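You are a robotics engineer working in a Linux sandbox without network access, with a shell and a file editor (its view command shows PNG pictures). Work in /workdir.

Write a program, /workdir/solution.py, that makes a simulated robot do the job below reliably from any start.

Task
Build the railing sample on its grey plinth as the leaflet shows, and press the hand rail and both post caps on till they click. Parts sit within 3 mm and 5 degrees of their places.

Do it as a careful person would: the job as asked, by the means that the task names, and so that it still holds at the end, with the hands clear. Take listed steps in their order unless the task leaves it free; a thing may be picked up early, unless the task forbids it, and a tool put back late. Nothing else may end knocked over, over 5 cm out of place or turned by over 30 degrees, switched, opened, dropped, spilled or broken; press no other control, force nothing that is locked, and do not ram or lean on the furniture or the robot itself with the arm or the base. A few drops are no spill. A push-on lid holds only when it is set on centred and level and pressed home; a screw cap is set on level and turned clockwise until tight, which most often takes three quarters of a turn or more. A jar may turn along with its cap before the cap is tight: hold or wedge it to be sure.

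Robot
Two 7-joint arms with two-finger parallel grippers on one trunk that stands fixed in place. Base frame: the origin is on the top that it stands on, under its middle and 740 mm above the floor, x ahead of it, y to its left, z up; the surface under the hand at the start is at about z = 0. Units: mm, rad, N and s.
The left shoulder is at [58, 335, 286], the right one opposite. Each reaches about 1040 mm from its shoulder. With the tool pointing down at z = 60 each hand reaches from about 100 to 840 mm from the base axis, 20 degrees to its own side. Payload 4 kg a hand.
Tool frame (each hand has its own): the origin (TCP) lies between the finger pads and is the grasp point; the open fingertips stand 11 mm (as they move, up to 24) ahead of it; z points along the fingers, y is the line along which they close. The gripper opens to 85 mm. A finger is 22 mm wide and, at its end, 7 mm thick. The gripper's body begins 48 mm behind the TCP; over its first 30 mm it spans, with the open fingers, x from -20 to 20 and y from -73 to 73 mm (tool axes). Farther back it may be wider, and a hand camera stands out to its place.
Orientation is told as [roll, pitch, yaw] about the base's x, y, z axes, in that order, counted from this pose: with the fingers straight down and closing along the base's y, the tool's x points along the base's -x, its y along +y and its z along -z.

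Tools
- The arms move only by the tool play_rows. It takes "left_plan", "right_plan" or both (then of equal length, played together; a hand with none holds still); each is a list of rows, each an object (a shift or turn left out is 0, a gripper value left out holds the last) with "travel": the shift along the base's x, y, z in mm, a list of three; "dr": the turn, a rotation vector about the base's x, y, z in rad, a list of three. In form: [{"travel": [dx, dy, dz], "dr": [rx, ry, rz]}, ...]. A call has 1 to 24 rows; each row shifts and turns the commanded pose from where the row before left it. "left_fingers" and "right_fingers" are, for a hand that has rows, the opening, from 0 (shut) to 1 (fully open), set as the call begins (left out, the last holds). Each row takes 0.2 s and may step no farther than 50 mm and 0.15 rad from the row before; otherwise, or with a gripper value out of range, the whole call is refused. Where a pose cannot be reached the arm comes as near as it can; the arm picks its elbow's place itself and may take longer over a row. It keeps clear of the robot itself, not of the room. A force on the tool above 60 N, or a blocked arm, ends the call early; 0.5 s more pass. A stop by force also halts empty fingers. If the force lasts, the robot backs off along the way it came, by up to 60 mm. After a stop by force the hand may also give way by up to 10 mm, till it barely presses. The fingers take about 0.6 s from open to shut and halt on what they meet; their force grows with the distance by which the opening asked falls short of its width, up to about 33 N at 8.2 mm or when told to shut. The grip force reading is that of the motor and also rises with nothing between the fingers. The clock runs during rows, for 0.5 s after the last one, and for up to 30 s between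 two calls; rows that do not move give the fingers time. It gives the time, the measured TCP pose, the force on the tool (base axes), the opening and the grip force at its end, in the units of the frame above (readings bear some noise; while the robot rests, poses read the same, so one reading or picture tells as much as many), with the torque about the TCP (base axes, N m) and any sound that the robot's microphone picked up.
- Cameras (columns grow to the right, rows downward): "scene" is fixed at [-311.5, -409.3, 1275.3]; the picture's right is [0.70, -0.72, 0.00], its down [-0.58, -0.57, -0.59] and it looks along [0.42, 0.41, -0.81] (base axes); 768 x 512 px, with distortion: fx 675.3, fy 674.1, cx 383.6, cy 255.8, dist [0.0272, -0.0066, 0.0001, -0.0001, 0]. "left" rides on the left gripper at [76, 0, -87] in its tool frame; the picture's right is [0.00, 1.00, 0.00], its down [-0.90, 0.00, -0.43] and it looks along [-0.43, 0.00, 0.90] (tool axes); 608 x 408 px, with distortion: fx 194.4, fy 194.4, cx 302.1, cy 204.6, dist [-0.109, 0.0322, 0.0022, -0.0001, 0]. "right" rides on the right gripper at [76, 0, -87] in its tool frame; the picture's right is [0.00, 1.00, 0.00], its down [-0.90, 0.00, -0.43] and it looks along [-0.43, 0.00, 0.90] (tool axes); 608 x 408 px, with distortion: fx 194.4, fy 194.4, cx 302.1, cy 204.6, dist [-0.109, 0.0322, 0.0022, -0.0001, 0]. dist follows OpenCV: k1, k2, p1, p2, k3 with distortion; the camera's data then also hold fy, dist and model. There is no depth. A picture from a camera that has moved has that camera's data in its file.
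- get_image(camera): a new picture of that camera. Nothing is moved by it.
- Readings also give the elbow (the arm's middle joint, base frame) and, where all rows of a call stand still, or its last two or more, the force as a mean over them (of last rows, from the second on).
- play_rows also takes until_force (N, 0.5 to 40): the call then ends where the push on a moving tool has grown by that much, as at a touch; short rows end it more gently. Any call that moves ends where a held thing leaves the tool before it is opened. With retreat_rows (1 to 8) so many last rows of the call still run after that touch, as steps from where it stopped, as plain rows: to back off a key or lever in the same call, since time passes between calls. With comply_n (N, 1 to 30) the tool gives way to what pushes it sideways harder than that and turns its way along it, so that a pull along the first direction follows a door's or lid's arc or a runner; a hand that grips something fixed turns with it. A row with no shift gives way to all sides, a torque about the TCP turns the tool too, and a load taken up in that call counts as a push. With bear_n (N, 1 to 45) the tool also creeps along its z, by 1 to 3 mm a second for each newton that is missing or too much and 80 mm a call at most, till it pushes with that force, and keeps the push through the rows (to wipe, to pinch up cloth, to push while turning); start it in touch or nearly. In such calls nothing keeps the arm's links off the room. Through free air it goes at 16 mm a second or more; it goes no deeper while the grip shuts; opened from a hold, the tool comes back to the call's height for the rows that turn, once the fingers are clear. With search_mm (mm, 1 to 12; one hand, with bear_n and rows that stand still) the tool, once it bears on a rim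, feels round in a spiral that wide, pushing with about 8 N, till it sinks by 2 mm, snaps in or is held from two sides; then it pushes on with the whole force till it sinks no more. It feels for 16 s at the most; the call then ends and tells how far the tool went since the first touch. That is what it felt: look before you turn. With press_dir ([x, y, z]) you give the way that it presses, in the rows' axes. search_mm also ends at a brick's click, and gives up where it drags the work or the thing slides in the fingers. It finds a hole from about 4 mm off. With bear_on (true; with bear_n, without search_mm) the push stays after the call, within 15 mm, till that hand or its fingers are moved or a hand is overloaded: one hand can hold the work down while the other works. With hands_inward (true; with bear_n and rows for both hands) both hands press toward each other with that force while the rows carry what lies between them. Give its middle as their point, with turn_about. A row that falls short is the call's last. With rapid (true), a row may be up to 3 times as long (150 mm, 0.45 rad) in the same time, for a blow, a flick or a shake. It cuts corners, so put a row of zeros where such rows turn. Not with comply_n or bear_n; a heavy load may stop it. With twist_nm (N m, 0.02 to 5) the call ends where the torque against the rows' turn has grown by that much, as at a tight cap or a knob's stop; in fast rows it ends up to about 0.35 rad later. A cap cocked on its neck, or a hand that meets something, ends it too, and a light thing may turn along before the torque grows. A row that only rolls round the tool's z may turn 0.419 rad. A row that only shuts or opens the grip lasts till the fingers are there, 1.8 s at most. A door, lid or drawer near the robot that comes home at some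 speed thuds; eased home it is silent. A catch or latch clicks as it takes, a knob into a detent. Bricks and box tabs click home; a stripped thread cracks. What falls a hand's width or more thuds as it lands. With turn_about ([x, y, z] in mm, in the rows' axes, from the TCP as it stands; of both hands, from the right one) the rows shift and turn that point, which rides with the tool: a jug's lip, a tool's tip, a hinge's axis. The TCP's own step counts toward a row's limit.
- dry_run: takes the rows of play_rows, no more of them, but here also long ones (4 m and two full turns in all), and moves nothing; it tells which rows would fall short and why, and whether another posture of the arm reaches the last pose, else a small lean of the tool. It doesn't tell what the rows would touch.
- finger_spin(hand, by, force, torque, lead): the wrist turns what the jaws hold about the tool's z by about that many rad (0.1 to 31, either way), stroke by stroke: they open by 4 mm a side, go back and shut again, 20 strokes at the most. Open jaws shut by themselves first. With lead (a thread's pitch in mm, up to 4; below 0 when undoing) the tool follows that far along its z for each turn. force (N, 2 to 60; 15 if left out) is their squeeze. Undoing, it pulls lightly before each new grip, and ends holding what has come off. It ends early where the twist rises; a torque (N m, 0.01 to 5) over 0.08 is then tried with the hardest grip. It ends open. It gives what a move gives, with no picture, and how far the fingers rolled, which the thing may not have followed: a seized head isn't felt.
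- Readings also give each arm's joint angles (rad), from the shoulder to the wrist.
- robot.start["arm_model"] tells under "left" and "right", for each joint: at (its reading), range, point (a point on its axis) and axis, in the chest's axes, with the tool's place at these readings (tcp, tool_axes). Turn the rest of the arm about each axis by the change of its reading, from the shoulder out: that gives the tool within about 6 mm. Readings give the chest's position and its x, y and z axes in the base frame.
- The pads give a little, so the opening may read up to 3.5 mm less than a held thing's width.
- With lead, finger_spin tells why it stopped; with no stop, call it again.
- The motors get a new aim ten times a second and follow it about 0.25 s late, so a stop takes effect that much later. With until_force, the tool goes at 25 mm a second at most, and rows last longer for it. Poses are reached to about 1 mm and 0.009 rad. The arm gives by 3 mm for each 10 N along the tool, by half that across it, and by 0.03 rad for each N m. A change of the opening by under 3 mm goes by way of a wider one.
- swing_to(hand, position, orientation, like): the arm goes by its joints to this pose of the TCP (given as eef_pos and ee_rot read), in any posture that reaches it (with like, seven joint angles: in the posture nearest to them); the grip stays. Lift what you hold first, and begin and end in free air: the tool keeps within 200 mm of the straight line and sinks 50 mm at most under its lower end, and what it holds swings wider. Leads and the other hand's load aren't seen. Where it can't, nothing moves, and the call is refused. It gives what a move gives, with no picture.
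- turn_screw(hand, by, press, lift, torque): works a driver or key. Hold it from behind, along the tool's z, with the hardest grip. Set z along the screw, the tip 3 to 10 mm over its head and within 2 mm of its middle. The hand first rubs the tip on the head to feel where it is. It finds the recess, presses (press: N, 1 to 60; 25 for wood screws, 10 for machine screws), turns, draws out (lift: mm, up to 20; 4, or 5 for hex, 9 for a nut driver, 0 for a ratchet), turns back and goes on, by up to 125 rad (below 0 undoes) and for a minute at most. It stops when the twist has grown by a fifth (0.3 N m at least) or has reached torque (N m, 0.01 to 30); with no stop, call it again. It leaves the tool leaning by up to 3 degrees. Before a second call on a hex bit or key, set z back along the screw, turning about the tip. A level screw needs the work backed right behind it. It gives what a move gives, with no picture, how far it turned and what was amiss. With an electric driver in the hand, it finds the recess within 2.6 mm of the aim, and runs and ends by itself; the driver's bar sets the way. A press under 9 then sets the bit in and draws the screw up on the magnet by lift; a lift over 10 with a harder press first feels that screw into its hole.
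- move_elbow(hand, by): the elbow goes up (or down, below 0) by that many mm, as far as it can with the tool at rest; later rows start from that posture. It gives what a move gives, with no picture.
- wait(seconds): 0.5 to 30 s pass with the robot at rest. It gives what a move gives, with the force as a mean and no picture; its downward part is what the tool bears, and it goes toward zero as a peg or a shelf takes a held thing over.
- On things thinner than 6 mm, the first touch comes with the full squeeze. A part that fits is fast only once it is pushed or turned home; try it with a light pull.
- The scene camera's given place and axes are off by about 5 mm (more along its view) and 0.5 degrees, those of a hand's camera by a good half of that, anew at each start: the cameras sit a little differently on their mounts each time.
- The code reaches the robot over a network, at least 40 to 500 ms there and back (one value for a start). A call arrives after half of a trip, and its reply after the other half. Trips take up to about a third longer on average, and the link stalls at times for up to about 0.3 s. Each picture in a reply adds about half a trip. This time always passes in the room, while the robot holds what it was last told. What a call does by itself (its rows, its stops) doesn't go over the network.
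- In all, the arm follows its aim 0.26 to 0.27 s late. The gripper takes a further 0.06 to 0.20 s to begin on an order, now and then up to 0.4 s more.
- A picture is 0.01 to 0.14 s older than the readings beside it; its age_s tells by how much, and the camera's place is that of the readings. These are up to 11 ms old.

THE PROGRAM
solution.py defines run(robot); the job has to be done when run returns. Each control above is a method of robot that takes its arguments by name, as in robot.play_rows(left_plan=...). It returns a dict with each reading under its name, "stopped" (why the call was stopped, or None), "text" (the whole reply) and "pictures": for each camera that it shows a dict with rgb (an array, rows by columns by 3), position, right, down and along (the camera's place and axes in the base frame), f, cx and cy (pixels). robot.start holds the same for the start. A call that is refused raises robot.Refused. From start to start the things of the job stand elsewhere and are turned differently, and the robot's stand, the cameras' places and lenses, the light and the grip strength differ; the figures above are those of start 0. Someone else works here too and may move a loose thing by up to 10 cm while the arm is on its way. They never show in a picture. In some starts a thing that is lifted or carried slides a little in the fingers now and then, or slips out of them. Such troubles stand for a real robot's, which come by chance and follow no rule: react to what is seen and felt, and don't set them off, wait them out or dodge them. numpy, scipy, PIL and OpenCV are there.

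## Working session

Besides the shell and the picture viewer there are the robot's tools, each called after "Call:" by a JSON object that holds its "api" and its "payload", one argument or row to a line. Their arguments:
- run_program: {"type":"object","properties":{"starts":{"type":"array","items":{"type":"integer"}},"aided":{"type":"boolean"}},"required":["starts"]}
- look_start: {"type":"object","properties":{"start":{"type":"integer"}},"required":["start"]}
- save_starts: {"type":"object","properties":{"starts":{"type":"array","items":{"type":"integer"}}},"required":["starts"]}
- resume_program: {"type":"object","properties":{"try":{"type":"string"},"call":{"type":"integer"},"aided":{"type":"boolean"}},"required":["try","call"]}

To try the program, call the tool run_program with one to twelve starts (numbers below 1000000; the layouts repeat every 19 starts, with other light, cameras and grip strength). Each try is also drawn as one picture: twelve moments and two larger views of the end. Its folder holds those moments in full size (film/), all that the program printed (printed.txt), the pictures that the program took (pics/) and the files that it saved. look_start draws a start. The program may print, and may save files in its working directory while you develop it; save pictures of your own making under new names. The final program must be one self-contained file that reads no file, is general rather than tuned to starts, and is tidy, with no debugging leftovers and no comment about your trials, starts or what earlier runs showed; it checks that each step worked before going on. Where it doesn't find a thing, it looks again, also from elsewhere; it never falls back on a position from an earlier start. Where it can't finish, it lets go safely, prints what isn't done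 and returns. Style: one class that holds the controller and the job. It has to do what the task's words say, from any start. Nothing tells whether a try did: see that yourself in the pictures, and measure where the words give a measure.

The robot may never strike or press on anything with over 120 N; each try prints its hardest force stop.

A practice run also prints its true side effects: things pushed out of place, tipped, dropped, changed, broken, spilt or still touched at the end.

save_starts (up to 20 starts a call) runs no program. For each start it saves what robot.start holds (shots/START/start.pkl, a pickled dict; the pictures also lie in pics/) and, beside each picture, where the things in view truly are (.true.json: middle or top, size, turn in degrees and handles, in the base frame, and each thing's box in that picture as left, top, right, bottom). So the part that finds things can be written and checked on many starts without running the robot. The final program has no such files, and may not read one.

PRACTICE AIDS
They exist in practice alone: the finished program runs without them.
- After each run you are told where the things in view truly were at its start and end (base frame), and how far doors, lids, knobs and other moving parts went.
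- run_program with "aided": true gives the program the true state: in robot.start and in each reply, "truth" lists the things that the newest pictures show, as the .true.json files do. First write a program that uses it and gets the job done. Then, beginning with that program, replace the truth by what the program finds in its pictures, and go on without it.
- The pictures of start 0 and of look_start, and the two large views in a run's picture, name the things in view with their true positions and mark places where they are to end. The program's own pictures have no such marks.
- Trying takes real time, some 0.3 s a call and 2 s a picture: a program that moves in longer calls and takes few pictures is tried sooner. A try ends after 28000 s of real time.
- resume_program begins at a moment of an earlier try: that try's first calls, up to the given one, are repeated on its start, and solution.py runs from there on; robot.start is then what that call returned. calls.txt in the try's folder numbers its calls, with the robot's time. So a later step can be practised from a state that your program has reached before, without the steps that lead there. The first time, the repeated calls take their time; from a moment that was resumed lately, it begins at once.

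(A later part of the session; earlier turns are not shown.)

```bash
cd /workdir && cat src/f_motion.py src/h_plan.py src/i_handle.py x_dev.py
```

```text
class RailingBuilder:
    """Drives the two arms, keeps track of the parts and builds the railing."""

    def __init__(self, robot):
        self.robot = robot
        self.state = dict(robot.start)
        chest = np.array(robot.start["chest position"])
        self.shoulder = {hand: np.r_[robot.start["arm_model"][hand]["point"][0][:2], 0] + chest for hand in HANDS}
        self.base = {hand: np.vstack([column(*self.shoulder[hand][:2], 0, 200, 50),
                                      column(*self.shoulder[hand][:2], 200, 340, 60)]) for hand in HANDS}
        self.opening = dict.fromkeys(HANDS, OPEN)
        self.parked = dict.fromkeys(HANDS, False)
        self.things, self.clicked = [], False
        self.held = self.holder = self.in_hand = None
        pictures = robot.start["pictures"]
        self.white = {name: table_colour(picture["rgb"]) for name, picture in pictures.items()}
        self.mounts = {hand: np.eye(4) for hand in HANDS}
        self.camera_seat = inverse(self.tool("left")) @ camera_pose(pictures["left"])
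        self.views = [self.view_of(name, picture) for name, picture in pictures.items()]
        self.far_x, self.far_y = table_limits(self.views)
        self.room = np.array([slab(-100, 0, 2000), slab(0, 1500, 50, 2000, at=(self.far_x + 80, 0)),
                              slab(0, 1500, 2000, 50, at=(0, self.far_y + 50))])
        self.clutter = np.array([slab(0, 290, 2000)])

    # ------------------------------------------------------------------------ readings and plain moves

    def call(self, control, **arguments):
        reply = getattr(self.robot, control)(**arguments)
        self.state.update(reply)
        self.clicked = self.clicked or "click" in reply["text"]
        if self.held is not None:
            self.held.pose = self.tool(self.holder) @ self.in_hand
        return reply

    def tool(self, hand):
        axes = Rotation.from_euler("xyz", self.state[hand + "_ee_rot"]).as_matrix() @ DOWN_AXES
        return pose(self.state[hand + "_eef_pos"], axes)

    def angles(self, hand):
        return np.array(self.state[hand + "_joint angles"]) * JOINT_SIGNS[hand]

    def slide(self, hand, goal, step=25.0, **guard):
        """Move the tool on a straight line; tell why it stopped early, if it did."""
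        here = self.tool(hand)
        shift, spin = goal[:3, 3] - here[:3, 3], turn_between(here, goal)
        count = min(24, int(max(np.linalg.norm(shift) / step, np.linalg.norm(spin) / 0.06)) + 1)
        rows = [{"travel": (shift / count).tolist(), "dr": (spin / count).tolist()}] * count
        self.parked[hand] = False
        return self.call("play_rows", **{hand + "_plan": rows}, **guard)["stopped"]

    def settle(self, hand, goal):
        """Move the tool to a pose in free air and take up what it falls short."""
        for _ in range(3):
            here = self.tool(hand)
            if math.dist(goal[:3, 3], here[:3, 3]) < 0.4 and np.linalg.norm(turn_between(here, goal)) < 0.003:
                return
            stopped = self.slide(hand, goal, step=15)
            if stopped:
                raise RuntimeError(f"the {hand} arm was stopped: {stopped}")

    def fingers(self, hand, opening):
        """Open or shut the fingers and tell how wide they end."""
        self.call("play_rows", **{hand + "_plan": [{}], hand + "_fingers": min(opening / OPEN, 1.0)})
        self.opening[hand] = max(opening, self.state[hand + "_width"])
        return self.state[hand + "_width"]

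    def swing(self, hand, angles):
        tool = arm_frames(self.shoulder[hand], angles)[2]
        self.parked[hand] = False
        return self.call("swing_to", hand=hand, position=tool[:3, 3].tolist(),
                         orientation=Rotation.from_matrix(tool[:3, :3] @ DOWN_AXES).as_euler("xyz").tolist(),
                         like=(angles * JOINT_SIGNS[hand]).tolist())["stopped"]

    # ------------------------------------------------------------------------ keeping clear

    def others(self, *but):
        return [thing for thing in self.things if not any(thing is skipped for skipped in but)]

    def all_of(self, kind):
        return [thing for thing in self.things if thing.kind == kind]

    def robot_boxes(self, hand):
        return np.vstack([self.base[hand], arm_boxes(self.shoulder[hand], self.angles(hand)),
                          placed(hand_boxes(self.opening[hand]), self.tool(hand))])

    def obstacles(self, hand, but=(), other_arm=True):
        """All that stands round this arm, less the held part and the things given."""
        other = HANDS[hand == "left"]
        return np.vstack([self.room, self.clutter, MAST, self.robot_boxes(other) if other_arm else self.base[other],
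                          boxes_of(self.others(self.held, *but))])

    def carried(self, hand):
        """The boxes of the hand and of what it holds, in the tool's frame."""
        boxes = hand_boxes(self.opening[hand])
        return np.vstack([boxes, placed(self.held.shape.boxes, self.in_hand)]) if hand == self.holder else boxes

    def gap(self, hand, postures, carried, obstacles):
        """The smallest gap of hand, load and arm to the obstacles over these postures."""
        shoulder = self.shoulder[hand]
        hands = np.vstack([placed(carried, arm_frames(shoulder, angles)[2]) for angles in postures])
        arms = np.vstack([arm_boxes(shoulder, angles) for angles in postures])
        return min(clearance(hands, np.vstack([obstacles, self.base[hand]])), clearance(arms, obstacles) + MARGIN)

    def swing_gap(self, hand, start, end, carried, obstacles):
        """The gap along a swing; none at all if the tool would stray farther than a swing allows."""
        change = np.abs(end - start) @ [600, 650, 350, 450, 300, 310, 130]
        postures = np.linspace(start, end, int(change / 35) + 3)
        track = np.array([arm_frames(self.shoulder[hand], angles)[2][:3, 3] for angles in postures])
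        stray = np.linalg.norm(track - np.linspace(track[0], track[-1], len(track)), axis=1).max()
        if stray > 170 or track[:, 2].min() < min(track[0, 2], track[-1, 2]) - 40:
            return -math.inf
        return self.gap(hand, postures, carried, obstacles)

    def route(self, hand, goal):
        """The quickest free chain of swings to these joint angles, by way of raised and upright poses."""
        start, shoulder = self.angles(hand), self.shoulder[hand]
        carried, obstacles = self.carried(hand), self.obstacles(hand)
        gaps = [self.gap(hand, [angles], carried, obstacles) for angles in (start, goal)]
        ends = [min(MARGIN, 0.7 * gap, gap - 1) for gap in gaps]
        stops = [nudged(arm_frames(shoulder, angles)[2], UP * rise) for angles in (start, goal)
                 for rise in (60, 130, 210, 300)]
        nodes = [start, goal] + [arm_angles(shoulder, tool) for tool in stops]
        for share, radius, height in itertools.product((0, 0.33, 0.67, 1), (240, 400, 540), (280, 400)):
            between = start + share * (goal - start)
            for roll in {between[6], start[6], goal[6]}:
                nodes.append(upright_angles(shoulder, between[0], radius, height, roll))
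        nodes = [node for node in nodes if node is not None]
        queue, before = [(0.0, 0.0, 0, 0)], {}
        while queue and 1 not in before:
            _, spent, node, last = heapq.heappop(queue)
            needed = min(ends[0] if last == 0 else MARGIN, ends[1] if node == 1 else MARGIN)
            if node in before or (node and self.swing_gap(hand, nodes[last], nodes[node], carried, obstacles) < needed):
                continue
            before[node] = last
            for onward, angles in enumerate(nodes):
                cost = spent + np.abs(angles - nodes[node]).max() + 0.1 * np.abs(angles - nodes[node]).sum() + 0.5
                heapq.heappush(queue, (cost + np.abs(goal - angles).max() + 0.5 * (onward != 1), cost, onward, node))
        if 1 not in before:
            raise RuntimeError(f"the {hand} arm finds no free way")
        chain = [1]
        while before[chain[-1]]:
            chain.append(before[chain[-1]])
        return [nodes[node] for node in reversed(chain)]

    def travel(self, hand, goal):
        """Bring the arm to these joint angles through free air."""
        for angles in self.route(hand, goal):
            stopped = self.swing(hand, angles)
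            if stopped:
                raise RuntimeError(f"the {hand} arm was stopped: {stopped}")

    def park(self, hand, keep_clear=()):
        """Raise the arm out to its own side, as far round as the wall and the other arm's work allow."""
        if self.parked[hand] and clearance(self.robot_boxes(hand)[6:], keep_clear) > MARGIN:
            return
        side = 1 if hand == "left" else -1
        obstacles = np.vstack([self.obstacles(hand, other_arm=False), np.reshape(keep_clear, (-1, 15))])
        for heading, (radius, height) in itertools.product(np.arange(1.3, -0.7, -0.1), ((320, 400), (200, 450))):
            angles = upright_angles(self.shoulder[hand], side * heading, radius, height, self.angles(hand)[6])
            if self.gap(hand, [angles], self.carried(hand), obstacles) > 1.5 * MARGIN:
                self.travel(hand, angles)
                break
        self.parked[hand] = True

    # ------------------------------------------------------------------------ choosing hand and grasp

    def postures(self, hand, tools):
        """The joint angles at these tool poses, or None if the arm cannot go through them in one posture."""
        chain = []
        for tool in tools:
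            chain.append(arm_angles(self.shoulder[hand], tool))
            if chain[-1] is None or np.abs(chain[-1] - chain[-2:][0]).max() > 1.2:
                return None
        return chain

    def finger_room(self, hand, tools, thing, width):
        """The widest opening with which the hand can pass through these poses, and the cost of the squeeze."""
        obstacles = self.obstacles(hand, but=[thing], other_arm=False)
        deepest = min(tools, key=lambda tool: tool[2, 3])
        for path in ([deepest], poses_between(tools, 12)):
            chain = self.postures(hand, path)
            if chain is None or self.gap(hand, chain, hand_boxes(width + 1), obstacles) < 2:
                return None, math.inf
        for slack, cost in ((8, 0), (5, 0.5), (3.5, 1.5), (2.5, 3)):
            if self.gap(hand, chain, hand_boxes(width + 2 * slack), obstacles) > 2:
                return width + 2 * slack, cost
        return None, math.inf

    def plan(self, things, seats):
        """The best choice of part, seat, hand and grasp, or None if there is none."""
        kind, turns = things[0].kind, things[0].shape.turns
        yaws = np.arange(max(turns, 4)) * 2 * math.pi / max(turns, 4)
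        yaws = yaws[::2] if "rail" in kind else yaws
        options = []
        for hand, (cost, pitch, offset) in itertools.product(HANDS, grasp_styles(kind)):
            picks, puts = [], []
            for yaw in yaws:
                grasp = grasp_pose(kind, yaw, pitch, offset)
                for thing in things:
                    tools = [nudged(thing.pose @ grasp, UP * HOVER), thing.pose @ grasp]
                    picks.append(SimpleNamespace(thing=thing, yaw=yaw, grasp=grasp, tools=tools))
                for seat, way in ((seat, way) for seat in seats for way in seat.ways):
                    tools = [seat.pose @ step @ grasp for step in way] + [nudged(seat.pose @ grasp, UP * HOVER)]
                    puts.append(SimpleNamespace(seat=seat, way=way, yaw=yaw, tools=tools))
            for leg in picks + puts:
                leg.chain, leg.cost = self.postures(hand, leg.tools), None
            for pick, put in itertools.product(*([leg for leg in legs if leg.chain] for legs in (picks, puts))):
                if abs(wrap(put.yaw - pick.yaw, 2 * math.pi / turns)) < 0.01:
                    swings = np.abs(np.diff([self.angles(hand), pick.chain[0], put.chain[0]], axis=0)).max(1).sum()
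                    awkward = sum(max(map(strain, leg.chain)) for leg in (pick, put))
                    options.append((cost + 0.3 * swings + awkward + 0.5 * self.parked[hand], hand, pick, put))
        best, lowest = None, math.inf
        for cost, hand, pick, put in sorted(options, key=lambda option: option[0]):
            if cost >= lowest:
                break
            for leg in (pick, put):
                if leg.cost is None:
                    leg.opening, leg.cost = self.finger_room(hand, leg.tools, pick.thing, HOLDS[kind][0])
                cost += leg.cost
                if cost >= lowest:
                    break
            else:
                best, lowest = SimpleNamespace(hand=hand, pick=pick, put=put, cost=cost), cost
        return best

    def hover(self, hand, tool, but=()):
        """The lowest pose over this one from which the hand, with its load, can swing away freely."""
        carried, obstacles = self.carried(hand), self.obstacles(hand, but)
        best = tool
        for rise in range(0, 200, 20):
            chain = self.postures(hand, [tool, nudged(tool, UP * rise)])
            if chain is None:
                break
            best = nudged(tool, UP * rise)
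            if self.gap(hand, chain[1:], carried, obstacles) > MARGIN:
                break
        return best

    def approach(self, hand, tool):
        """Swing to a free pose over this one, and come straight down to it."""
        above = self.hover(hand, tool)
        angles = arm_angles(self.shoulder[hand], above)
        if angles is None:
            raise RuntimeError("the pose is out of reach")
        self.travel(hand, angles)
        if above[2, 3] > tool[2, 3]:
            self.settle(hand, tool)

    # ------------------------------------------------------------------------ picking up and setting on

    def pick_up(self, hand, pick):
        thing, width = pick.thing, HOLDS[pick.thing.kind][0]
        self.fingers(hand, pick.opening)
        self.approach(hand, pick.tools[0])
        doubt = (5, 5, 0.3, 0.03, 0.03, 1e-4) if thing.kind == "baluster" else ON_TABLE
        if not self.fit(thing, self.snap(hand), doubt):
            raise RuntimeError(f"the {thing.kind} is not where it was")
        tool = thing.pose @ pick.grasp
        self.settle(hand, nudged(tool, UP * 35))
        if self.slide(hand, tool, step=5, until_force=6):
            raise RuntimeError(f"the fingers met something on the way to the {thing.kind}")
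        self.settle(hand, tool)
        if abs(self.fingers(hand, 0) + 1.5 - width) > 3:
            raise RuntimeError(f"the fingers did not close on the {thing.kind}")
        in_hand = inverse(self.tool(hand)) @ thing.pose
        axes = inverse(pick.grasp)[:3, :3]
        axes = turn((0, Rotation.from_matrix(in_hand[:3, :3] @ axes.T).as_rotvec()[1], 0)) @ axes
        self.held, self.holder, self.in_hand = thing, hand, pose(in_hand[:3, 3] * (1, 0, 1), axes)
        above = self.hover(hand, nudged(self.tool(hand), UP * HOVER))
        stopped = self.slide(hand, nudged(self.tool(hand), UP * 30), step=8) or self.slide(hand, above)
        if stopped:
            raise RuntimeError(f"lifting the {thing.kind} was stopped: {stopped}")

    def check_hold(self, view):
        """See how the part lies in the fingers now."""
        tool, before = self.tool(self.holder), self.held.pose
        if self.fit(self.held, view, (4, 0.3, 4, 0.01, 0.15, 0.01), tool[:3, :3], (14, 9, 6, 4, 2.5, 2)):
            corners = self.held.shape.inner
            if np.linalg.norm(apply(self.held.pose, corners) - apply(before, corners), axis=1).max() > 2:
                self.in_hand = inverse(tool) @ self.held.pose
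        self.held.pose = tool @ self.in_hand

    def lower(self, goal, push, step=2.0):
        """Bring the held part down to a pose until it meets that much resistance; tell how far short it ends."""
        hand = self.holder
        self.slide(hand, goal @ inverse(self.in_hand), step=step, until_force=push)
        return self.held.pose[2, 3] - goal[2, 3]

    def set_on(self, hand, put, twist):
        thing, seat = self.held, put.seat

        def goal(step):
            return seat.host.pose @ seat.offset @ step @ pose(yaw=twist)

        self.approach(hand, goal(put.way[0]) @ inverse(self.in_hand))
        view = self.snap(hand)
        self.check_hold(view)
        self.fit(seat.host, view, (1.5, 1.5, 0.3, 0.002, 0.002, 0.01), reaches=(4, 3, 2))
        for step in put.way[1:-1]:
            if self.slide(hand, goal(step) @ inverse(self.in_hand), step=5, until_force=10):
                raise RuntimeError(f"the {thing.kind} met something on its way in")
        self.settle(hand, goal(pose(UP * (seat.travel + 5))) @ inverse(self.in_hand))
        short = self.lower(goal(pose(UP * max(seat.travel - 12, 3))), 8)
        if short < 2 and seat.travel > 30:
            short = self.lower(goal(pose(UP * 22)), 8, step=5)
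        if short < 2:
            self.lower(goal(pose(UP * -8)), 8)
        self.clicked = False
        for force in (15,) if thing.kind not in ("hand rail", "cap") else (15, 30, 40):
            if not self.clicked:
                self.lower(nudged(thing.pose, UP * -15), force, step=1.5)
        self.held = self.holder = None
        self.fingers(hand, put.opening)
        self.slide(hand, self.hover(hand, nudged(self.tool(hand), UP * HOVER)), step=12)
        self.fit(thing, self.snap(hand), (2, 2, 2, 0.02, 0.02, 0.05), reaches=(6, 4, 3, 2))
        thing.built, seat.taken = True, True

    # ------------------------------------------------------------------------ the job

    def seats(self, kind, host_kind, places, travel):
        ways = [way_in(kind, travel)]
        if kind == "bottom rail":
            ways.append([pose(step[:3, 3], step[:3, :3].T) for step in ways[0]])
        offsets = [pose((x, 0, z), yaw=yaw) for x, z, yaw in places]
        return [SimpleNamespace(host=host, offset=offset, pose=host.pose @ offset, ways=ways, travel=travel, taken=False)
                for host in self.all_of(host_kind) for offset in offsets]

    def build(self):
        self.survey()
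        for step in STEPS:
            seats = self.seats(*step)
            while not all(seat.taken for seat in seats):
                things = [thing for thing in self.all_of(step[0]) if not thing.built]
                plan = self.plan(things[:2], [seat for seat in seats if not seat.taken][:2])
                if plan is None:
                    raise RuntimeError(f"no grasp suits the {step[0]}")
                hand = plan.hand
                work = [np.vstack([arm_boxes(self.shoulder[hand], angles), placed(hand_boxes(OPEN), tool)])
                        for leg in (plan.pick, plan.put) for angles, tool in zip(leg.chain, leg.tools)]
                self.park(HANDS[hand == "left"], grown(np.vstack(work), 30))
                self.pick_up(hand, plan.pick)
                self.set_on(hand, plan.put, plan.put.yaw - plan.pick.yaw)
import pickle,time,traceback,os
np.set_printoptions(precision=1,suppress=True,linewidth=220)
RESUME=None
LOG=None
def log(*a):
    print(*a,file=LOG); LOG.flush()
def rel(a,b):
    d=inverse(a)@b; return f"{d[:3,3]} {np.degrees(Rotation.from_matrix(d[:3,:3]).as_rotvec())}"
class Dev(RailingBuilder):
    n=0
    def call(self,control,**a):
        t0=dict(self.state); self.n+=1
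        try: r=super().call(control,**a)
        except self.robot.Refused as e: log('  REFUSED',control,str(e)[:200]); raise
        h=a.get('hand') or a.get('camera') or ('left' if 'left_plan' in a else 'right')
        if control=='get_image' or control=='dry_run': log(f'  #{self.n} {control} {h}'); return r
        s=self.state; extra={k:v for k,v in a.items() if 'plan' not in k and k not in('hand','position','orientation','like')}
        if h+'_plan' in a: extra['d']=np.sum([x.get('travel',[0,0,0]) for x in a[h+'_plan']],0); extra['n']=len(a[h+'_plan'])
        known=[k for k in r if k!='text']
        notes=[l[:170] for l in r['text'].split('\n') if l.split(':')[0] not in known or l.split(':')[0] in('sound','sounds','heard')]
        st=(r['stopped'] or '')[:70].replace('the force on the tool changed by as much as was asked; the commanded p','TOUCH')
        log(f"  #{self.n} {s['clock']:.0f}s {control[:5]} {h[0]}",' '.join(f'{k}={v}' for k,v in extra.items()),'->',np.array(s[h+'_eef_pos']),'F',np.array(s[h+'_contact_force']),'w',s[h+'_width'],st,*[x for x in notes if 'as much as was asked' not in x])
        return r
    def fit(self,thing,view,*a,**k):
        p=thing.pose; r=super().fit(thing,view,*a,**k); e=evidence(thing,[view],self.others(thing))
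        log('   fit',thing.kind,bool(r),rel(p,thing.pose),f'sup {e.support:.2f} gaps {e.gaps:.2f} seen {e.seen:.0f}')
        self.pics.append((self.n,thing.kind,view.camera,view.own_boxes,[(t.kind,t.pose) for t in self.things]))
        return r
    def save(self):
        d={k:v for k,v in vars(self).items() if k not in('robot','views','pics','state')}
        d['state']={k:v for k,v in self.state.items() if k not in('pictures','truth')}
        pickle.dump(d,open(f'state_{self.n}.pkl','wb'))
    def survey(self):
        if RESUME: return
        super().survey(); log('survey',[(t.kind,t.pose[:2,3].round(1).tolist(),round(math.degrees(yaw_of(t.pose)),1)) for t in self.things if t.kind!='baluster'],len(self.clutter),'cpu',time.process_time())
    def pick_up(self,hand,pick):
        self.save()
        log(f'PICK #{self.n}',pick.thing.kind,hand,pick.thing.pose[:3,3],'pitch',round(math.asin(pick.grasp[2,0]),2),'open',pick.opening,'cpu',round(time.process_time()))
        return super().pick_up(hand,pick)
    def set_on(self,hand,put,twist):
        t=self.held; log(f'SET #{self.n}',t.kind,put.seat.pose[:3,3],'open',put.opening)
        r=super().set_on(hand,put,twist); log('DONE',t.kind,'off seat',rel(put.seat.host.pose@put.seat.offset@pose(yaw=twist),t.pose),'clicked',self.clicked); return r
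def run(robot):
    global LOG
    LOG=open('log.txt','w')
    if RESUME:
        b=Dev.__new__(Dev); vars(b).update(pickle.load(open(RESUME,'rb'))); b.robot=robot
        for t in b.things: t.shape=SHAPES[t.kind]
    else: b=Dev(robot)
    b.pics=[]
    try: b.build()
    except Exception as e: log(traceback.format_exc()); print('ERR',e)
    pickle.dump(b.pics,open('fits.pkl','wb'))
    print('built',sum(t.built for t in b.things),'cpu',round(time.process_time()))
```

```bash
cd /workdir && cat src/c_vision.py src/d_find.py
```

```text
# ---------------------------------------------------------------------------- fitting models to pictures

def project(view, points):
    """Pixels of base-frame points, the points in the camera's frame, and which are in the picture."""
    local = (points - view.camera[:3, 3]) @ view.camera[:3, :3]
    flat = local[..., :2] / np.maximum(local[..., 2:], 1.0)
    x, y = flat[..., 0], flat[..., 1]
    r2 = np.minimum(x * x + y * y, 9.0)
    k1, k2, p1, p2, k3 = view.dist
    gain = 1 + r2 * (k1 + r2 * (k2 + r2 * k3))
    bent = np.stack([x * gain + 2 * p1 * x * y + p2 * (r2 + 2 * x * x),
                     y * gain + 2 * p2 * x * y + p1 * (r2 + 2 * y * y)], -1)
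    pixels = bent * view.focal + view.centre
    size = np.array(view.image.shape[1::-1])
    inside = (local[..., 2] > 20) & (pixels > 4).all(-1) & (pixels < size - 5).all(-1)
    return pixels, local, inside


def look_up(image, pixels):
    """Interpolated picture values at an array of pixels."""
    shape = pixels.shape[:-1]
    count = int(np.prod(shape))
    grid = np.zeros((count // 1024 + 1, 1024, 2), np.float32)
    grid.reshape(-1, 2)[:count] = pixels.reshape(-1, 2)
    values = cv2.remap(image, grid, None, cv2.INTER_LINEAR, borderMode=cv2.BORDER_REPLICATE)
    return values.reshape((-1,) + image.shape[2:])[:count].reshape(shape + image.shape[2:])


def hidden(eye, points, boxes):
    """Which points lie behind one of the boxes as seen from the eye."""
    rays = points - eye
    lengths = np.linalg.norm(rays, axis=1)
    rays = rays / lengths[:, None]
    middle = unit(rays.mean(0))
    to_box = boxes[:, :3] - eye
    distance = np.linalg.norm(to_box, axis=1)
    radius = np.linalg.norm(boxes[:, 3:6], axis=1)
    spread = math.acos(min(1.0, (rays @ middle).min())) + np.arcsin(np.minimum(radius / distance, 1))
    near = (np.arccos(np.clip(unit(to_box) @ middle, -1, 1)) < spread) | (distance < radius)
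    boxes = boxes[near & (distance - radius < lengths.max())]
    axes = boxes[:, 6:].reshape(-1, 3, 3)
    origin = np.einsum("bi,bij->bj", eye - boxes[:, :3], axes)[:, None]
    rate = 1 / (rays @ axes + 1e-9)
    half = np.maximum(boxes[:, None, 3:6] - 0.15, 0.01) * np.abs(rate)
    enter = (-origin * rate - half).max(-1)
    leave = (-origin * rate + half).min(-1)
    return ((enter < leave) & (leave > 0) & (enter < lengths - 0.8)).any(0)


def visible_edges(view, thing, boxes):
    """The model's edge points that the view should show, with their normals in the picture."""
    shape, axes, eye = thing.shape, thing.pose[:3, :3], view.camera[:3, 3]
    to_eye = unit(apply(inverse(thing.pose), eye) - shape.points)
    facing = np.einsum("nfk,nk->nf", shape.normals, to_eye)
    outline = facing[:, 0] * facing[:, 1] < 0
    keep = np.flatnonzero(outline | (~shape.smooth & (facing.min(1) > 0)))
    points = apply(thing.pose, shape.points[keep])
    pixels, local, seen = project(view, points)
    if seen.any():
        seen[seen] = ~hidden(eye, points[seen], np.vstack([boxes, view.own_boxes]))
    keep, points, pixels, local = keep[seen], points[seen], pixels[seen], local[seen]
    slopes = np.stack([project(view, points + 0.1 * step)[0] - pixels for step in np.eye(3)], -1) * 10
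    along = np.einsum("nij,nj->ni", slopes, shape.tangents[keep] @ axes.T)
    normals = unit(along[:, ::-1] * [1, -1])
    length = np.linalg.norm(along, axis=1) * shape.lengths[keep]
    return SimpleNamespace(index=keep, points=points, pixels=pixels, normals=normals, outline=outline[keep],
                           gradient=np.einsum("ni,nij->nj", normals, slopes),
                           weight=np.minimum(length / 4, 1.0), range=local[:, 2])


def match_edges(view, edges, reach):
    """For each edge point the offset along its normal to the picture's edge, and that edge's strength."""
    steps = np.arange(-reach - 1.5, reach + 1.6, 0.5)
    line = edges.pixels[:, None] + edges.normals[:, None] * steps[:, None]
    side = edges.normals[:, None, ::-1] * [1.3, -1.3]
    profile = sum(look_up(view.image, line + k * side) for k in (-1, 0, 1)) / 3
    change = np.linalg.norm(profile[:, 3:] - profile[:, :-3], axis=-1) / 1.5
    places = (steps[3:] + steps[:-3]) / 2
    inner = change[:, 1:-1]
    peak = (inner >= change[:, :-2]) & (inner > change[:, 2:])
    merit = peak * np.sqrt(inner) * np.exp(-0.5 * (places[1:-1] / (0.7 * reach)) ** 2)
    best, rows = merit.argmax(1) + 1, np.arange(len(change))
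    before, top, after = (change[rows, best + k] for k in (-1, 0, 1))
    fine = 0.25 * (before - after) / np.minimum(before - 2 * top + after, -1e-6)
    return places[best] + np.clip(fine, -0.5, 0.5), top * peak[rows, best - 1]


def edge_weights(edges, offset, strength, reach):
    """Trust in each match: low for faint edges, far ones, and ones that crowd another model edge."""
    across, along = (np.abs(way @ edges.pixels.T - (way * edges.pixels).sum(1, keepdims=True))
                     for way in (edges.normals, edges.normals[:, ::-1] * [1, -1]))
    rival = (across > 0.7) & (across < 3) & (along < 3) & (np.abs(edges.normals @ edges.normals.T) > 0.9)
    return (edges.weight * np.clip((strength - 1.5) / 8, 0, 1) * np.where(rival.any(1), 0.3, 1.0)
            / (1 + (offset / (0.3 * reach)) ** 2) ** 2)


def refine(things, views, others=(), reaches=(6, 4, 2.5, 2), mounts=None, jitter=(0.3, 0.001)):
    """Fit the things' poses to the views.

    thing.doubt holds the prior's deviations: three of shift and three of turn, along thing.doubt_axes.
    Each view may be off by the jitter.  With mounts, the cameras' seats on the hands are fitted too.
    """
    size = 6 * (len(things) + len(views) + len(HANDS))
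    prior = np.zeros((size, size))
    for i, thing in enumerate(things):
        axes = np.kron(np.eye(2), thing.doubt_axes)
        prior[6 * i:6 * i + 6, 6 * i:6 * i + 6] = axes @ np.diag(np.power(thing.doubt, -2.0)) @ axes.T
    seat = (4.0, 0.01) if mounts else (1e-3, 1e-5)
    rest = np.r_[np.tile(np.repeat(jitter, 3), len(views)), np.tile(np.repeat(seat, 3), len(HANDS))]
    prior[6 * len(things):, 6 * len(things):] = np.diag(rest ** -2.0)
    total = np.zeros(size)
    first = [view.camera for view in views]
    for reach in reaches:
        boxes = boxes_of([*things, *others])
        normal, pull = prior.copy(), -prior @ total
        for j, view in enumerate(views):
            for i, thing in enumerate(things):
                edges = visible_edges(view, thing, boxes)
                if len(edges.points) < 4:
                    continue
                span = max(2.0, reach * min(1.0, 200 / edges.range.mean()))
                offset, strength = match_edges(view, edges, span)
                weight = edge_weights(edges, offset, strength, span) * 2
                grad, axes = edges.gradient, view.camera[:3, :3]
                by_camera = -np.c_[grad @ axes, np.cross(edges.points - view.camera[:3, 3], grad) @ axes]
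                rows = np.c_[grad, np.cross(edges.points - thing.pose[:3, 3], grad), by_camera, by_camera]
                slots = [i, len(things) + j, len(things) + len(views) + (view.hand == "right")]
                at = (6 * np.array(slots)[:, None] + np.arange(6)).ravel()
                normal[np.ix_(at, at)] += rows.T @ (rows * weight[:, None])
                pull[at] += rows.T @ (weight * offset)
        step = np.linalg.solve(normal, pull)
        total += step
        for thing, move in zip(things, step.reshape(-1, 6)):
            thing.pose = nudged(thing.pose, move[:3], move[3:])
        shifts = [pose(move[:3], turn(move[3:])) for move in total.reshape(-1, 6)[len(things):]]
        seats = dict(zip(HANDS, shifts[len(views):]))
        for view, camera, shift in zip(views, first, shifts):
            view.camera = camera @ seats.get(view.hand, np.eye(4)) @ shift
    for view, camera in zip(views, first):
        view.camera = camera @ seats.get(view.hand, np.eye(4))
    for hand in mounts or ():
        mounts[hand] = mounts[hand] @ seats[hand]
    return total.reshape(-1, 6)



# ---------------------------------------------------------------------------- finding things on the table

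def camera_pose(picture):
    left, _, right = np.linalg.svd(np.c_[picture["right"], picture["down"], picture["along"]])
    return pose(picture["position"], left @ right)


def table_colour(rgb):
    """The table is the greenest thing in any picture of the work."""
    colours = cv2.blur(rgb, (5, 5))[::3, ::3].reshape(-1, 3).astype(float)
    greenness = colours[:, 1] / (colours[:, 0] + 0.3 * colours[:, 2] + 20)
    return np.median(colours[greenness > np.percentile(greenness, 85)], axis=0)


def is_table(colours):
    red, green, blue = np.moveaxis(colours, -1, 0) + 1
    return (green > 38) & (green < 170) & (red / green < 1.2 - green / 1000) & (np.abs(blue / green - 0.96) < 0.17)


def table_limits(views):
    """How far the table goes ahead and to the left, where the walls stand."""
    grid = np.mgrid[0:1500:5, -600:1500:5, 0:1].reshape(3, -1).T.astype(float)
    green = []
    for view in views:
        pixels, local, inside = project(view, grid)
        patches = ndimage.label(ndimage.binary_opening(is_table(cv2.blur(view.image, (3, 3))), np.ones((5, 5))))[0]
        mask = ((np.bincount(patches.ravel()) > 600)[patches] & (patches > 0)).astype(np.float32)
        sharp = np.linalg.norm(local, axis=1) < 4 * view.focal[0]
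        green.append(grid[inside & sharp & (look_up(mask, pixels) > 0.5)])
    return np.percentile(np.vstack(green)[:, :2], 99.8, axis=0)


def unblocked(view, boxes):
    """The picture's pixels that show neither the robot nor one of the boxes."""
    height, width = view.image.shape[:2]
    pixels = np.mgrid[2.5:height:6, 2.5:width:6][::-1].transpose(1, 2, 0)
    matrix = np.array([[view.focal[0], 0, view.centre[0]], [0, view.focal[1], view.centre[1]], [0, 0, 1]])
    flat = cv2.undistortPoints(pixels.reshape(-1, 1, 2), matrix, view.dist)[:, 0]
    far = apply(view.camera, np.c_[flat, np.ones(len(flat))] * 3000)
    boxes = np.vstack([view.own_boxes, grown(boxes, 4)])
    blocked = np.concatenate([hidden(view.camera[:3, 3], part, boxes) for part in np.array_split(far, 8)])
    return cv2.resize(1 - blocked.reshape(pixels.shape[:2]).astype(np.float32), (width, height))


def search_area(low, high):
    """A grid over the table: its first corner, and its numbers of rows and columns."""
    return (*low, *(4 * np.ceil((np.subtract(high, low)) / (4 * CELL)).astype(int)))


def uncovered(area, boxes):
    """The grid's cells that lie under none of the boxes."""
    mask = np.ones(area[2:], np.uint8)
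    for box in boxes:
        corners = (box[:3] + CORNERS * box[3:6] @ box[6:].reshape(3, 3).T)[:, :2]
        cv2.fillConvexPoly(mask, cv2.convexHull(np.round((corners - area[:2]) / CELL).astype(np.int32)[:, ::-1]), 0)
    return mask > 0


def plan_view(view, area, z):
    """The picture as it lies on the level plane at height z, and how sharply it shows each cell."""
    x0, y0, rows, columns = area
    coarse = (np.mgrid[0:rows // 4, 0:columns // 4].transpose(1, 2, 0) * 4 + 1.5) * CELL + (x0, y0)
    points = np.dstack([coarse, np.full(coarse.shape[:2], z)])
    pixels, local, inside = project(view, points)
    distance = np.linalg.norm(local, axis=-1)
    sharpness = (view.focal[0] / distance) ** 2 * np.maximum(view.camera[2, 3] - z, 0) / distance
    weight = inside * np.minimum(sharpness, 1) ** 2 * (look_up(view.open, pixels) > 0.9)
    grid = cv2.resize(pixels.astype(np.float32), (columns, rows))
    weight = cv2.resize(cv2.erode(weight.astype(np.float32), np.ones((2, 2))), (columns, rows))
    return cv2.remap(view.image, grid, None, cv2.INTER_LINEAR), weight


def plan_maps(views, area, z):
    """What the views agree on at height z: edges (cosine and sine of twice their bearing), and bare table."""
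    total, weights = np.zeros((3, *area[2:]), np.float32), 1e-4
    for view in views:
        image, weight = plan_view(view, area, z)
        gx, gy = (cv2.Sobel(image, cv2.CV_32F, dx, 1 - dx, scale=1 / (8 * CELL)) for dx in (0, 1))
        xx, yy, xy = (cv2.transform(product, np.ones((1, 3))) for product in (gx * gx, gy * gy, gx * gy))
        scale = 1 / (cv2.dilate(xx + yy, np.ones((3, 3))) + 15)
        total += np.array([(xx - yy) * scale, 2 * xy * scale, is_table(image)]) * weight
        weights = weights + weight
    return np.array([cv2.GaussianBlur(part / weights, (0, 0), 0.7) for part in total])


def evenly(points, count):
    return points[np.unique(np.linspace(0, len(points) - 1, count).astype(int))]


def template(shape, rest):
    """Points on the edges that show from above with their bearings, points in the body, and points round it."""
    points, tangents, boxes = apply(rest, shape.points), shape.tangents @ rest[:3, :3].T, placed(shape.boxes, rest)
    facing = (shape.normals @ rest[:3, :3].T)[..., 2]
    keep = np.where(shape.smooth, facing[:, 0] * facing[:, 1] < 0, facing.max(1) > 0.3) & (np.abs(tangents[:, 2]) < 0.9)
    keep &= ~hidden(UP * 5000, points, boxes)
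    edges = np.c_[points, np.arctan2(tangents[:, 1], tangents[:, 0]) + math.pi / 2][keep]
    low = points[points[:, 2] < 25, :2]
    half, middle = np.ptp(low, axis=0) / 2 + 7, (low.max(0) + low.min(0)) / 2
    steps = np.linspace(-0.8, 0.8, 5)
    ring = np.array([point for s in steps for e in (-1, 1) for point in ((s, e), (e, s))]) * half + middle
    return evenly(edges, 60), evenly(apply(rest, shape.inner), 21), np.c_[ring, np.zeros(len(ring))]


def likely_poses(shape, rest, maps_at, area, free, yaws, count):
    """The poses on the table, with a yaw in the given range, that match the plan maps best."""
    edges, body, ring = template(shape, rest)
    points = np.vstack([edges[:, :3], body, ring])
    levels = np.where(points[:, 2] < 45, np.round(points[:, 2] / 4.5) * 4.5, np.round(points[:, 2] / 9) * 9)
    radius = np.linalg.norm(points[:, :2], axis=1).max()
    pad = int(radius / CELL) + 2
    maps = {z: np.pad(maps_at(z), ((0, 0), (pad, pad), (pad, pad))) for z in set(levels)}
    x0, y0, rows, columns = area
    best, best_yaw = np.zeros((2, rows, columns), np.float32)
    for yaw in np.linspace(*yaws, int((yaws[1] - yaws[0]) * radius / 5) + 2, endpoint=False):
        factors = np.zeros((len(points), 3))
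        bearings = 2 * (edges[:, 3] + yaw)
        factors[:len(edges), :2] = np.c_[np.cos(bearings), np.sin(bearings)] / len(edges)
        factors[len(edges):, 2] = [-1 / len(body)] * len(body) + [0.4 / len(ring)] * len(ring)
        cells = np.round((points @ turn(UP * yaw).T)[:, :2] / CELL).astype(int) + pad
        score = np.zeros((rows, columns), np.float32)
        for n, channel in zip(*np.nonzero(factors)):
            i, j = cells[n]
            cv2.scaleAdd(maps[levels[n]][channel, i:i + rows, j:j + columns], factors[n, channel], score, score)
        best_yaw[score > best] = yaw
        np.maximum(best, score, best)
    best *= free
    peaks = np.argwhere((best == ndimage.maximum_filter(best, 9)) & (best > 0.1))
    peaks = sorted(peaks, key=lambda cell: -best[tuple(cell)])[:count]
    return [pose((x0 + i * CELL, y0 + j * CELL, 0), yaw=best_yaw[i, j]) @ rest for i, j in peaks]


def evidence(thing, views, others):
    """How well the pictures bear a pose out.

    Gives the share of the edges that are there, the share of the body through which the table shows,
    the body's colour, and how much of the part could be seen.
    """
    boxes = boxes_of([thing, *others])
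    inner = apply(thing.pose, thing.shape.inner)
    found, seen, colours, trust = 0.0, 1e-6, [np.zeros((1, 3))], [np.full(1, 1e-9)]
    for view in views:
        edges = visible_edges(view, thing, boxes)
        if len(edges.points) < 4:
            continue
        offset, strength = match_edges(view, edges, 3)
        weight = edges.weight * np.where(edges.outline, 1, 0.5) * (view.focal[0] / edges.range).clip(0, 1)
        found += weight @ (np.exp(-(offset / 1.3) ** 2) * np.clip(strength / 6 - 0.3, 0, 1))
        seen += weight.sum()
        pixels, local, shown = project(view, inner)
        if shown.any():
            around = np.vstack([boxes[len(thing.shape.boxes):], view.own_boxes])
            shown[shown] = ~hidden(view.camera[:3, 3], inner[shown], around)
            colours.append(look_up(view.image, pixels[shown]))
            trust.append((view.focal[0] / local[shown, 2]).clip(0, 1) ** 2)
    colours, trust = np.vstack(colours), np.concatenate(trust)
    colour = np.average(colours, axis=0, weights=trust) + 1
    red, green, blue = np.log(colour / KIT[thing.kind][1])
    off_colour = math.hypot(green / 0.35, (red - green) / 0.07, (blue - green) / 0.09)
    gaps = np.average(is_table(colours), weights=trust)
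    return SimpleNamespace(merit=found / seen - 0.5 * gaps - 0.15 * max(off_colour - 1.5, 0), seen=seen,
                           support=found / seen, gaps=gaps, colour=colour)


def clutter_boxes(views, area, free):
    """Boxes over all that stands on the free cells, as high as no view shows bare table through it."""
    top, standing = np.zeros(area[2:]), free
    for z, above in ((3, 30), (30, 60), (60, 110), (110, 180), (180, 290)):
        plans = [plan_view(view, area, z) for view in views]
        if z == 3:
            standing = standing & np.any([weight > 0.002 for _, weight in plans], axis=0)
        bare = np.any([ndimage.binary_erosion(is_table(image)) & (weight > 0) for image, weight in plans], axis=0)
        standing = ndimage.binary_opening(standing & ~bare, np.ones((5, 5)))
        top[standing] = above
    boxes = []
    for i, j in itertools.product(range(0, area[2], 24), range(0, area[3], 24)):
        cells = np.argwhere(top[i:i + 24, j:j + 24]) + (i, j)
        if len(cells):
            half, middle = (np.ptp(cells, axis=0) + 1) * CELL / 2, (cells.max(0) + cells.min(0)) * CELL / 2 + area[:2]
            boxes.append(slab(0, top[i:i + 24, j:j + 24].max(), *half, at=middle))
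    return np.reshape(boxes, (-1, 15))
```

```bash
cd /workdir && cat src/e_arm.py src/g_seeing.py; cat dv.py t10.py build.py
```

```text
# ---------------------------------------------------------------------------- the robot's shape and reach

UPPER_ARM, FOREARM, WRIST = 420.8, 314.4, 309.5
JOINT_SIGNS = {"left": np.array([-1, 1, 1, 1, 1, 1, 1]), "right": np.array([1, 1, -1, 1, -1, 1, -1])}
FLANGE = np.diag([-1.0, -1.0, 1.0])
HAND_BOXES = np.array([slab(-145, -78, 38, 45), slab(-120, -70, 21, 20, at=(79, 0)),
                       slab(-145, -95, 25, 15, at=(55, 0)), slab(-180, -138, 25, 48, at=(62, 0)),
                       slab(-WRIST - 45, -140, 42, 46)])


def hand_boxes(opening):
    return np.vstack([HAND_BOXES, finger_boxes(opening)])


def beam(a, b, radius):
    """A box round the line from a to b."""
    along = unit(np.subtract(b, a))
    across = unit(np.cross(along, UP + [0.001, 0, 0]))
    axes = np.c_[across, np.cross(along, across), along]
    return np.r_[np.add(a, b) / 2, radius, radius, np.linalg.norm(np.subtract(b, a)) / 2, axes.ravel()]


def column(x, y, z0, z1, radius):
    """Three boxes that together fill an upright cylinder."""
    return np.vstack([placed([slab(z0, z1, radius * 0.93, radius * 0.54)], pose((x, y, 0), yaw=yaw))
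                      for yaw in (0, math.pi / 3, -math.pi / 3)])


MAST = np.vstack([column(0, 0, 0, 100, 50), beam((0, 0, 110), (-165, -10, 745), 22),
                  slab(90, 125, 95, 26, at=(-18, 0)), slab(740, 950, 110, at=(-120, 0))])


def arm_angles(shoulder, tool):
    """The joint angles for a tool pose with the elbow at its highest, or None where there is no good posture."""
    x, y, z = tool[:3, 3] - WRIST * tool[:3, 2] - shoulder
    span = math.sqrt(x * x + y * y + z * z)
    if not 251 < span < 728 or math.hypot(x, y) < 120:
        return None
    heading = math.atan2(y, x)
    bend = math.acos((span ** 2 - UPPER_ARM ** 2 - FOREARM ** 2) / (2 * UPPER_ARM * FOREARM))
    lift = math.atan2(math.hypot(x, y), z) - math.atan2(FOREARM * math.sin(bend), UPPER_ARM + FOREARM * math.cos(bend))
    m = (turn((0, 0, heading)) @ turn((0, lift + bend, 0))).T @ tool[:3, :3] @ FLANGE
    angles = np.array([heading, lift, 0, bend, math.atan2(m[1, 2], m[0, 2]), math.acos(min(1.0, max(-1.0, m[2, 2]))),
                       math.atan2(m[2, 1], -m[2, 0])])
    fine = abs(heading) < 2.9 and abs(angles[4]) < 2.4 and 0.1 < angles[5] < 1.95 and abs(angles[6]) < 2.9
    return angles if fine else None


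def strain(angles):
    """How awkward a posture is: near a straight wrist, a straight elbow or a joint's limit."""
    return float(np.maximum([8 * (0.4 - angles[5]), 4 * (0.7 - angles[3]), 6 * (angles[3] - 2.35),
                             4 * (angles[5] - 1.75), abs(angles[4]) - 1.2, 2 * (abs(angles[6]) - 2.6)], 0).sum())


def upright_angles(shoulder, heading, radius, height, roll):
    """The joint angles with the fingers straight down at this bearing, distance and height."""
    place = (shoulder[0] + radius * math.cos(heading), shoulder[1] + radius * math.sin(heading), height)
    return arm_angles(shoulder, pose(place, turn(UP * (heading + math.pi - np.clip(roll, -2.8, 2.8))) @ DOWN_AXES))


def arm_frames(shoulder, angles):
    """The elbow, the wrist and the tool's pose at these joint angles."""
    axes, place, stops = np.eye(3), shoulder, []
    for i, angle in enumerate(angles):
        axes = axes @ turn((0, angle, 0) if i % 2 else (0, 0, angle))
        if i % 2:
            place = place + axes[:, 2] * (UPPER_ARM, FOREARM, WRIST)[i // 2]
            stops.append(place)
    return stops[0], stops[1], pose(place, axes @ FLANGE)


def arm_boxes(shoulder, angles):
    """The upper arm and the forearm, with room for the elbow to wander."""
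    elbow, wrist, _ = arm_frames(shoulder, angles)
    return np.array([beam(shoulder + 0.2 * (elbow - shoulder), elbow + 0.1 * (elbow - shoulder), 58),
                     beam(elbow, wrist + 0.12 * (wrist - elbow), 52)])


def clearance(first, second, enough=30.0):
    """The smallest gap between two sets of boxes, below zero where they overlap, at most `enough`."""
    def extent(boxes):
        return np.einsum("nij,nj->ni", np.abs(boxes[:, 6:].reshape(-1, 3, 3)), boxes[:, 3:6])

    if not len(first) or not len(second):
        return enough
    near = (np.abs(first[:, None, :3] - second[:, :3]) < extent(first)[:, None] + extent(second) + enough).all(-1)
    if not near.any():
        return enough
    i, j = np.nonzero(near)
    a, b = first[i], second[j]
    axes_a, axes_b = a[:, 6:].reshape(-1, 3, 3), b[:, 6:].reshape(-1, 3, 3)
    rows_a, rows_b = axes_a.transpose(0, 2, 1), axes_b.transpose(0, 2, 1)
    crossed = np.cross(rows_a[:, :, None], rows_b[:, None]).reshape(-1, 9, 3)
    crossed = np.where(np.linalg.norm(crossed, axis=-1, keepdims=True) > 1e-3, unit(crossed), rows_a[:, :1])
    tests = np.concatenate([rows_a, rows_b, crossed], 1)
    gaps = (np.abs(tests @ (b - a)[:, :3, None]) - np.abs(tests @ axes_a) @ a[:, 3:6, None]
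            - np.abs(tests @ axes_b) @ b[:, 3:6, None])
    return min(enough, float(gaps.max(1).min()))


    # ------------------------------------------------------------------------ looking

    def view_of(self, name, picture):
        """A picture with its colours scaled so that the table reads 100 in each, and all about its camera."""
        image = picture["rgb"] * (100 / self.white[name])
        table = image[::2, ::2][is_table(image[::2, ::2])]
        if len(table) > 1500:
            image *= 100 / np.median(table, axis=0)
        robot = [MAST] + [self.robot_boxes(hand) for hand in HANDS if hand != name]
        if name in HANDS:
            robot += [self.base[name], arm_boxes(self.shoulder[name], self.angles(name))[:1],
                      placed(finger_boxes(self.state[name + "_width"]), self.tool(name))]
        return SimpleNamespace(hand=name, camera=camera_pose(picture) @ self.mounts.get(name, np.eye(4)),
                               image=image.astype(np.float32), own_boxes=np.vstack(robot), dist=picture["dist"],
                               focal=np.array([picture["f"], picture["fy"]]),
                               centre=np.array([picture["cx"], picture["cy"]]))

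    def snap(self, camera):
        return self.view_of(camera, self.call("get_image", camera=camera)["pictures"][camera])

    def overlook(self, hand, spot, roll, height):
        """A free posture with the hand upright and its camera about over the spot."""
        shoulder, options = self.shoulder[hand], []
        for yaw, dx, dy in itertools.product(np.arange(12) * math.pi / 6, (0, -50, 50), (0, -50, 50, -100, 100)):
            tool = pose((spot[0] + dx, spot[1] + dy, height), turn(UP * yaw) @ DOWN_AXES)
            tool[:2, 3] -= (tool[:3, :3] @ self.camera_seat[:3, 3])[:2]
            angles = arm_angles(shoulder, tool)
            if angles is not None:
                options.append((math.hypot(dx, dy) + 50 * abs(angles[6] - roll), angles))
        carried, obstacles = self.carried(hand), self.obstacles(hand)
        for _, angles in sorted(options, key=lambda option: option[0]):
            if self.gap(hand, [angles], carried, obstacles) > MARGIN:
                return angles
        return None

    def sweep(self, middle, columns, height):
        """Take pictures from above, along two lines across the table round y = middle."""
        left_end = min(middle + 480, self.far_y - 130)
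        lines = np.arange(left_end, left_end - 1000, -230)
        views = []
        for hand in HANDS:
            mine = [y for y in lines if (y > -60) == (hand == "left")]
            if mine:
                self.park(HANDS[hand == "left"])
            mine = mine if hand == "right" else mine[::-1]
            for x, roll, ys in zip(columns, (1.3, -1.3), (mine, mine[::-1])):
                for y in ys:
                    angles = self.overlook(hand, (x, y), roll if hand == "left" else -roll, height)
                    if angles is not None:
                        self.travel(hand, angles)
                        views.append(self.snap(hand))
        return views

    def find(self, kinds, views, area, least=0.45):
        """Search the area for the missing things of these kinds, and add those that the views bear out."""
        for view in views:
            view.open = unblocked(view, boxes_of(self.things))
        maps_at = functools.lru_cache(None)(lambda z: plan_maps(views, area, z))
        for kind in kinds:
            shape, missing = SHAPES[kind], KIT[kind][0] - len(self.all_of(kind))
            if not missing:
                continue
            quarters = 4 if kind == "sleeve" else 1
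            yaws = (-0.5, 0.5) if kind == "leaflet" else (0, 2 * math.pi / shape.turns / quarters)
            free = uncovered(area, grown(boxes_of(self.things), 6))
            guesses = []
            for guess in likely_poses(shape, np.eye(4), maps_at, area, free, yaws, missing + 3):
                near = sorted(views, key=lambda view: np.linalg.norm(view.camera[:3, 3] - guess[:3, 3]))[:7]
                for quarter in range(quarters):
                    thing = new_thing(kind, guess @ pose(yaw=quarter * math.pi / 2))
                    refine([thing], near, self.things)
                    guesses.append((evidence(thing, near, self.things), thing))
            for proof, thing in sorted(guesses, key=lambda guess: -guess[0].merit):
                apart = (clearance(boxes_of([thing]), np.vstack([boxes_of(self.things), MAST])) > -5
                         and all(math.dist(thing.pose[:3, 3], twin.pose[:3, 3]) > 15 for twin in self.all_of(kind)))
                if missing and apart and proof.merit > least and proof.seen > 12:
                    self.things.append(thing)
                    missing -= 1

    def calibrate(self, views, reaches=(4, 3, 2)):
        """Fit all that is known so far together with the cameras' seats on the hands."""
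        if self.things:
            refine(self.things, views, reaches=reaches, mounts=self.mounts)

    def missing(self):
        return [kind for kind, (count, _) in KIT.items() if len(self.all_of(kind)) < count]

    def survey(self):
        """Look the table over until every part is found, then map whatever else stands on it."""
        for hand in HANDS:
            self.slide(hand, nudged(self.tool(hand), UP * max(1, 330 - self.tool(hand)[2, 3])))
        views, middle = [view for view in self.views if view.hand in HANDS], self.far_y - 500
        for columns, shift in (((200, 470), 0), ((120, 350), -115), ((280, 560), -230)):
            views += self.sweep(middle + shift, columns, 330)
            area = search_area((-60, middle + shift - 700), (self.far_x, self.far_y))
            self.find(["plinth", "leaflet"], views, area, least=0.3)
            self.calibrate(views, (10, 8, 6, 4, 3, 2))
            self.find(["hand rail", "bottom rail", "top rail", "rack", "light", "skirt", "cap", "block"], views, area)
            self.calibrate(views)
            self.find(["sleeve"], views, area)
            if self.all_of("rack") and not self.all_of("baluster"):
                rack = self.all_of("rack")[0].pose
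                self.things += [new_thing("baluster", rack @ pose((k * RACK_PITCH, 0, 8))) for k in range(-3, 4)]
            self.calibrate(views)
            if not set(self.missing()) - {"leaflet"}:
                break
        known = boxes_of(self.things)
        for view in views:
            view.open = unblocked(view, known)
        free = uncovered(area, grown(np.vstack([known, *self.base.values(), MAST[:3], self.room[1:]]), 12))
        self.clutter = np.vstack([clutter_boxes(views, area, free), slab(0, 290, 2000, 500, at=(0, area[1] - 500))])

    def fit(self, thing, view, doubt, axes=None, reaches=(10, 6, 4, 2.5, 2)):
        """Fit one thing to a fresh view, keep the new pose if the view bears it out, and tell whether it does."""
        trial = SimpleNamespace(**{**vars(thing), "doubt": np.array(doubt),
                                   "doubt_axes": np.eye(3) if axes is None else axes})
        refine([trial], [view], self.others(thing), reaches)
        proof = evidence(trial, [view], self.others(thing))
        if proof.support - proof.gaps > 0.45:
            thing.pose = trial.pose
            return True
        return False
import core
from core import *
import pickle,sys,time,json,functools,geo
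from mont import mont
np.set_printoptions(precision=2,suppress=True,linewidth=200)
class Fake:
    class Refused(Exception): pass
    def __init__(s,i): s.start=geo.st(i%19); s.n=0; s.t=0
def loadv(n,run='007'):
    V,fx,fy=pickle.load(open(f'runs/{run}_start{n}/views.pkl','rb'))
    for v in V:
        im=v.image.astype(np.float32); v.image=im*(100/np.median(im[is_table(im)],0)).astype(np.float32)
    return V,fx,fy
def draw(view,things,sc=1,crop=None):
    im=cv2.resize(view.image[:,:,::-1].clip(0,255).astype(np.uint8),None,fx=sc,fy=sc,interpolation=cv2.INTER_CUBIC)
    boxes=boxes_of(things)
    for t in things:
        e=visible_edges(view,t,boxes)
        for u in e.pixels: cv2.circle(im,tuple(((u+.5)*sc*16-8).astype(int)),12,(0,0,255),-1,cv2.LINE_AA,4)
    if crop: im=im[crop[1]*sc:crop[3]*sc,crop[0]*sc:crop[2]*sc]
    return im
NAMES={'post skirt':'skirt','post sleeve':'sleeve','foot block':'block','amber post light':'light','thick bottom rail':'bottom rail','silver top rail':'top rail'}
def truth_err(i,things):
    out=[]
    for t in json.load(open(f'/workdir/shots/{i%19}/pics/000_scene.true.json'))['things']:
        k=NAMES.get(t['name'])
        if not k: continue
        c=[(np.linalg.norm(apply(x.pose,[7 if k=='sleeve' else 0,0,0])[:2]-t['centre'][:2]),math.degrees(wrap(yaw_of(x.pose)-math.radians(t['yaw']),2*math.pi/x.shape.turns))) for x in things if x.kind==k]
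        d,a=min(c) if c else (999,0)
        out.append((k,round(d,1),round(a)))
    return out
from dv import *
def mkb(n):
    T,C,M,area=pickle.load(open(f'v/scene{n}.pkl','rb')); r=Fake(n); b=RailingBuilder(r)
    for t in T: t.shape=SHAPES[t.kind]
    b.things=T; b.clutter=C
    rack=b.all_of('rack')[0].pose; b.things+=[new_thing("baluster", rack @ pose((k * RACK_PITCH, 0, 8))) for k in range(-3, 4)]
    return b
if __name__=='__main__':
  for n in map(int,sys.argv[1:]):
    b=mkb(n); out=[]; t0=time.process_time()
    print('plinth',b.all_of('plinth')[0].pose[:2,3],[(t.kind,t.pose[:2,3].round().tolist()) for t in b.things if t.kind in('cap','hand rail')])
    for step in STEPS:
        seats=b.seats(*step)
        for k in range(len(seats)):
            things=[t for t in b.all_of(step[0]) if not t.built]; free=[s for s in seats if not s.taken]
            p=b.plan(things[:2],free[:2])
            if p is None: t,s=things[0],free[0]; out.append(f'{step[0]}:NONE@{t.pose[:2,3].round()}')
            else:
                t,s=p.pick.thing,p.put.seat; z=p.pick.grasp[:3,2]; out.append(f'{step[0][:3]}:{p.hand[0]}{p.cost:.1f}/{math.copysign(math.acos(min(1,-z[2])),p.pick.grasp[2,0]):.1f}')
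                b.state[p.hand+'_joint angles']=p.put.chain[0]*JOINT_SIGNS[p.hand]
            t.pose=s.pose; t.built=s.taken=True
    print(n,round(time.process_time()-t0),' '.join(out))
import sys,glob
parts=sorted(glob.glob('/workdir/src/*.py'))
s=''.join(open(p).read() for p in parts)
open('/workdir/core.py','w').write(s)
if len(sys.argv)>1: s+='\n\n'+open(sys.argv[1]).read()
open('/workdir/solution.py','w').write(s)
```

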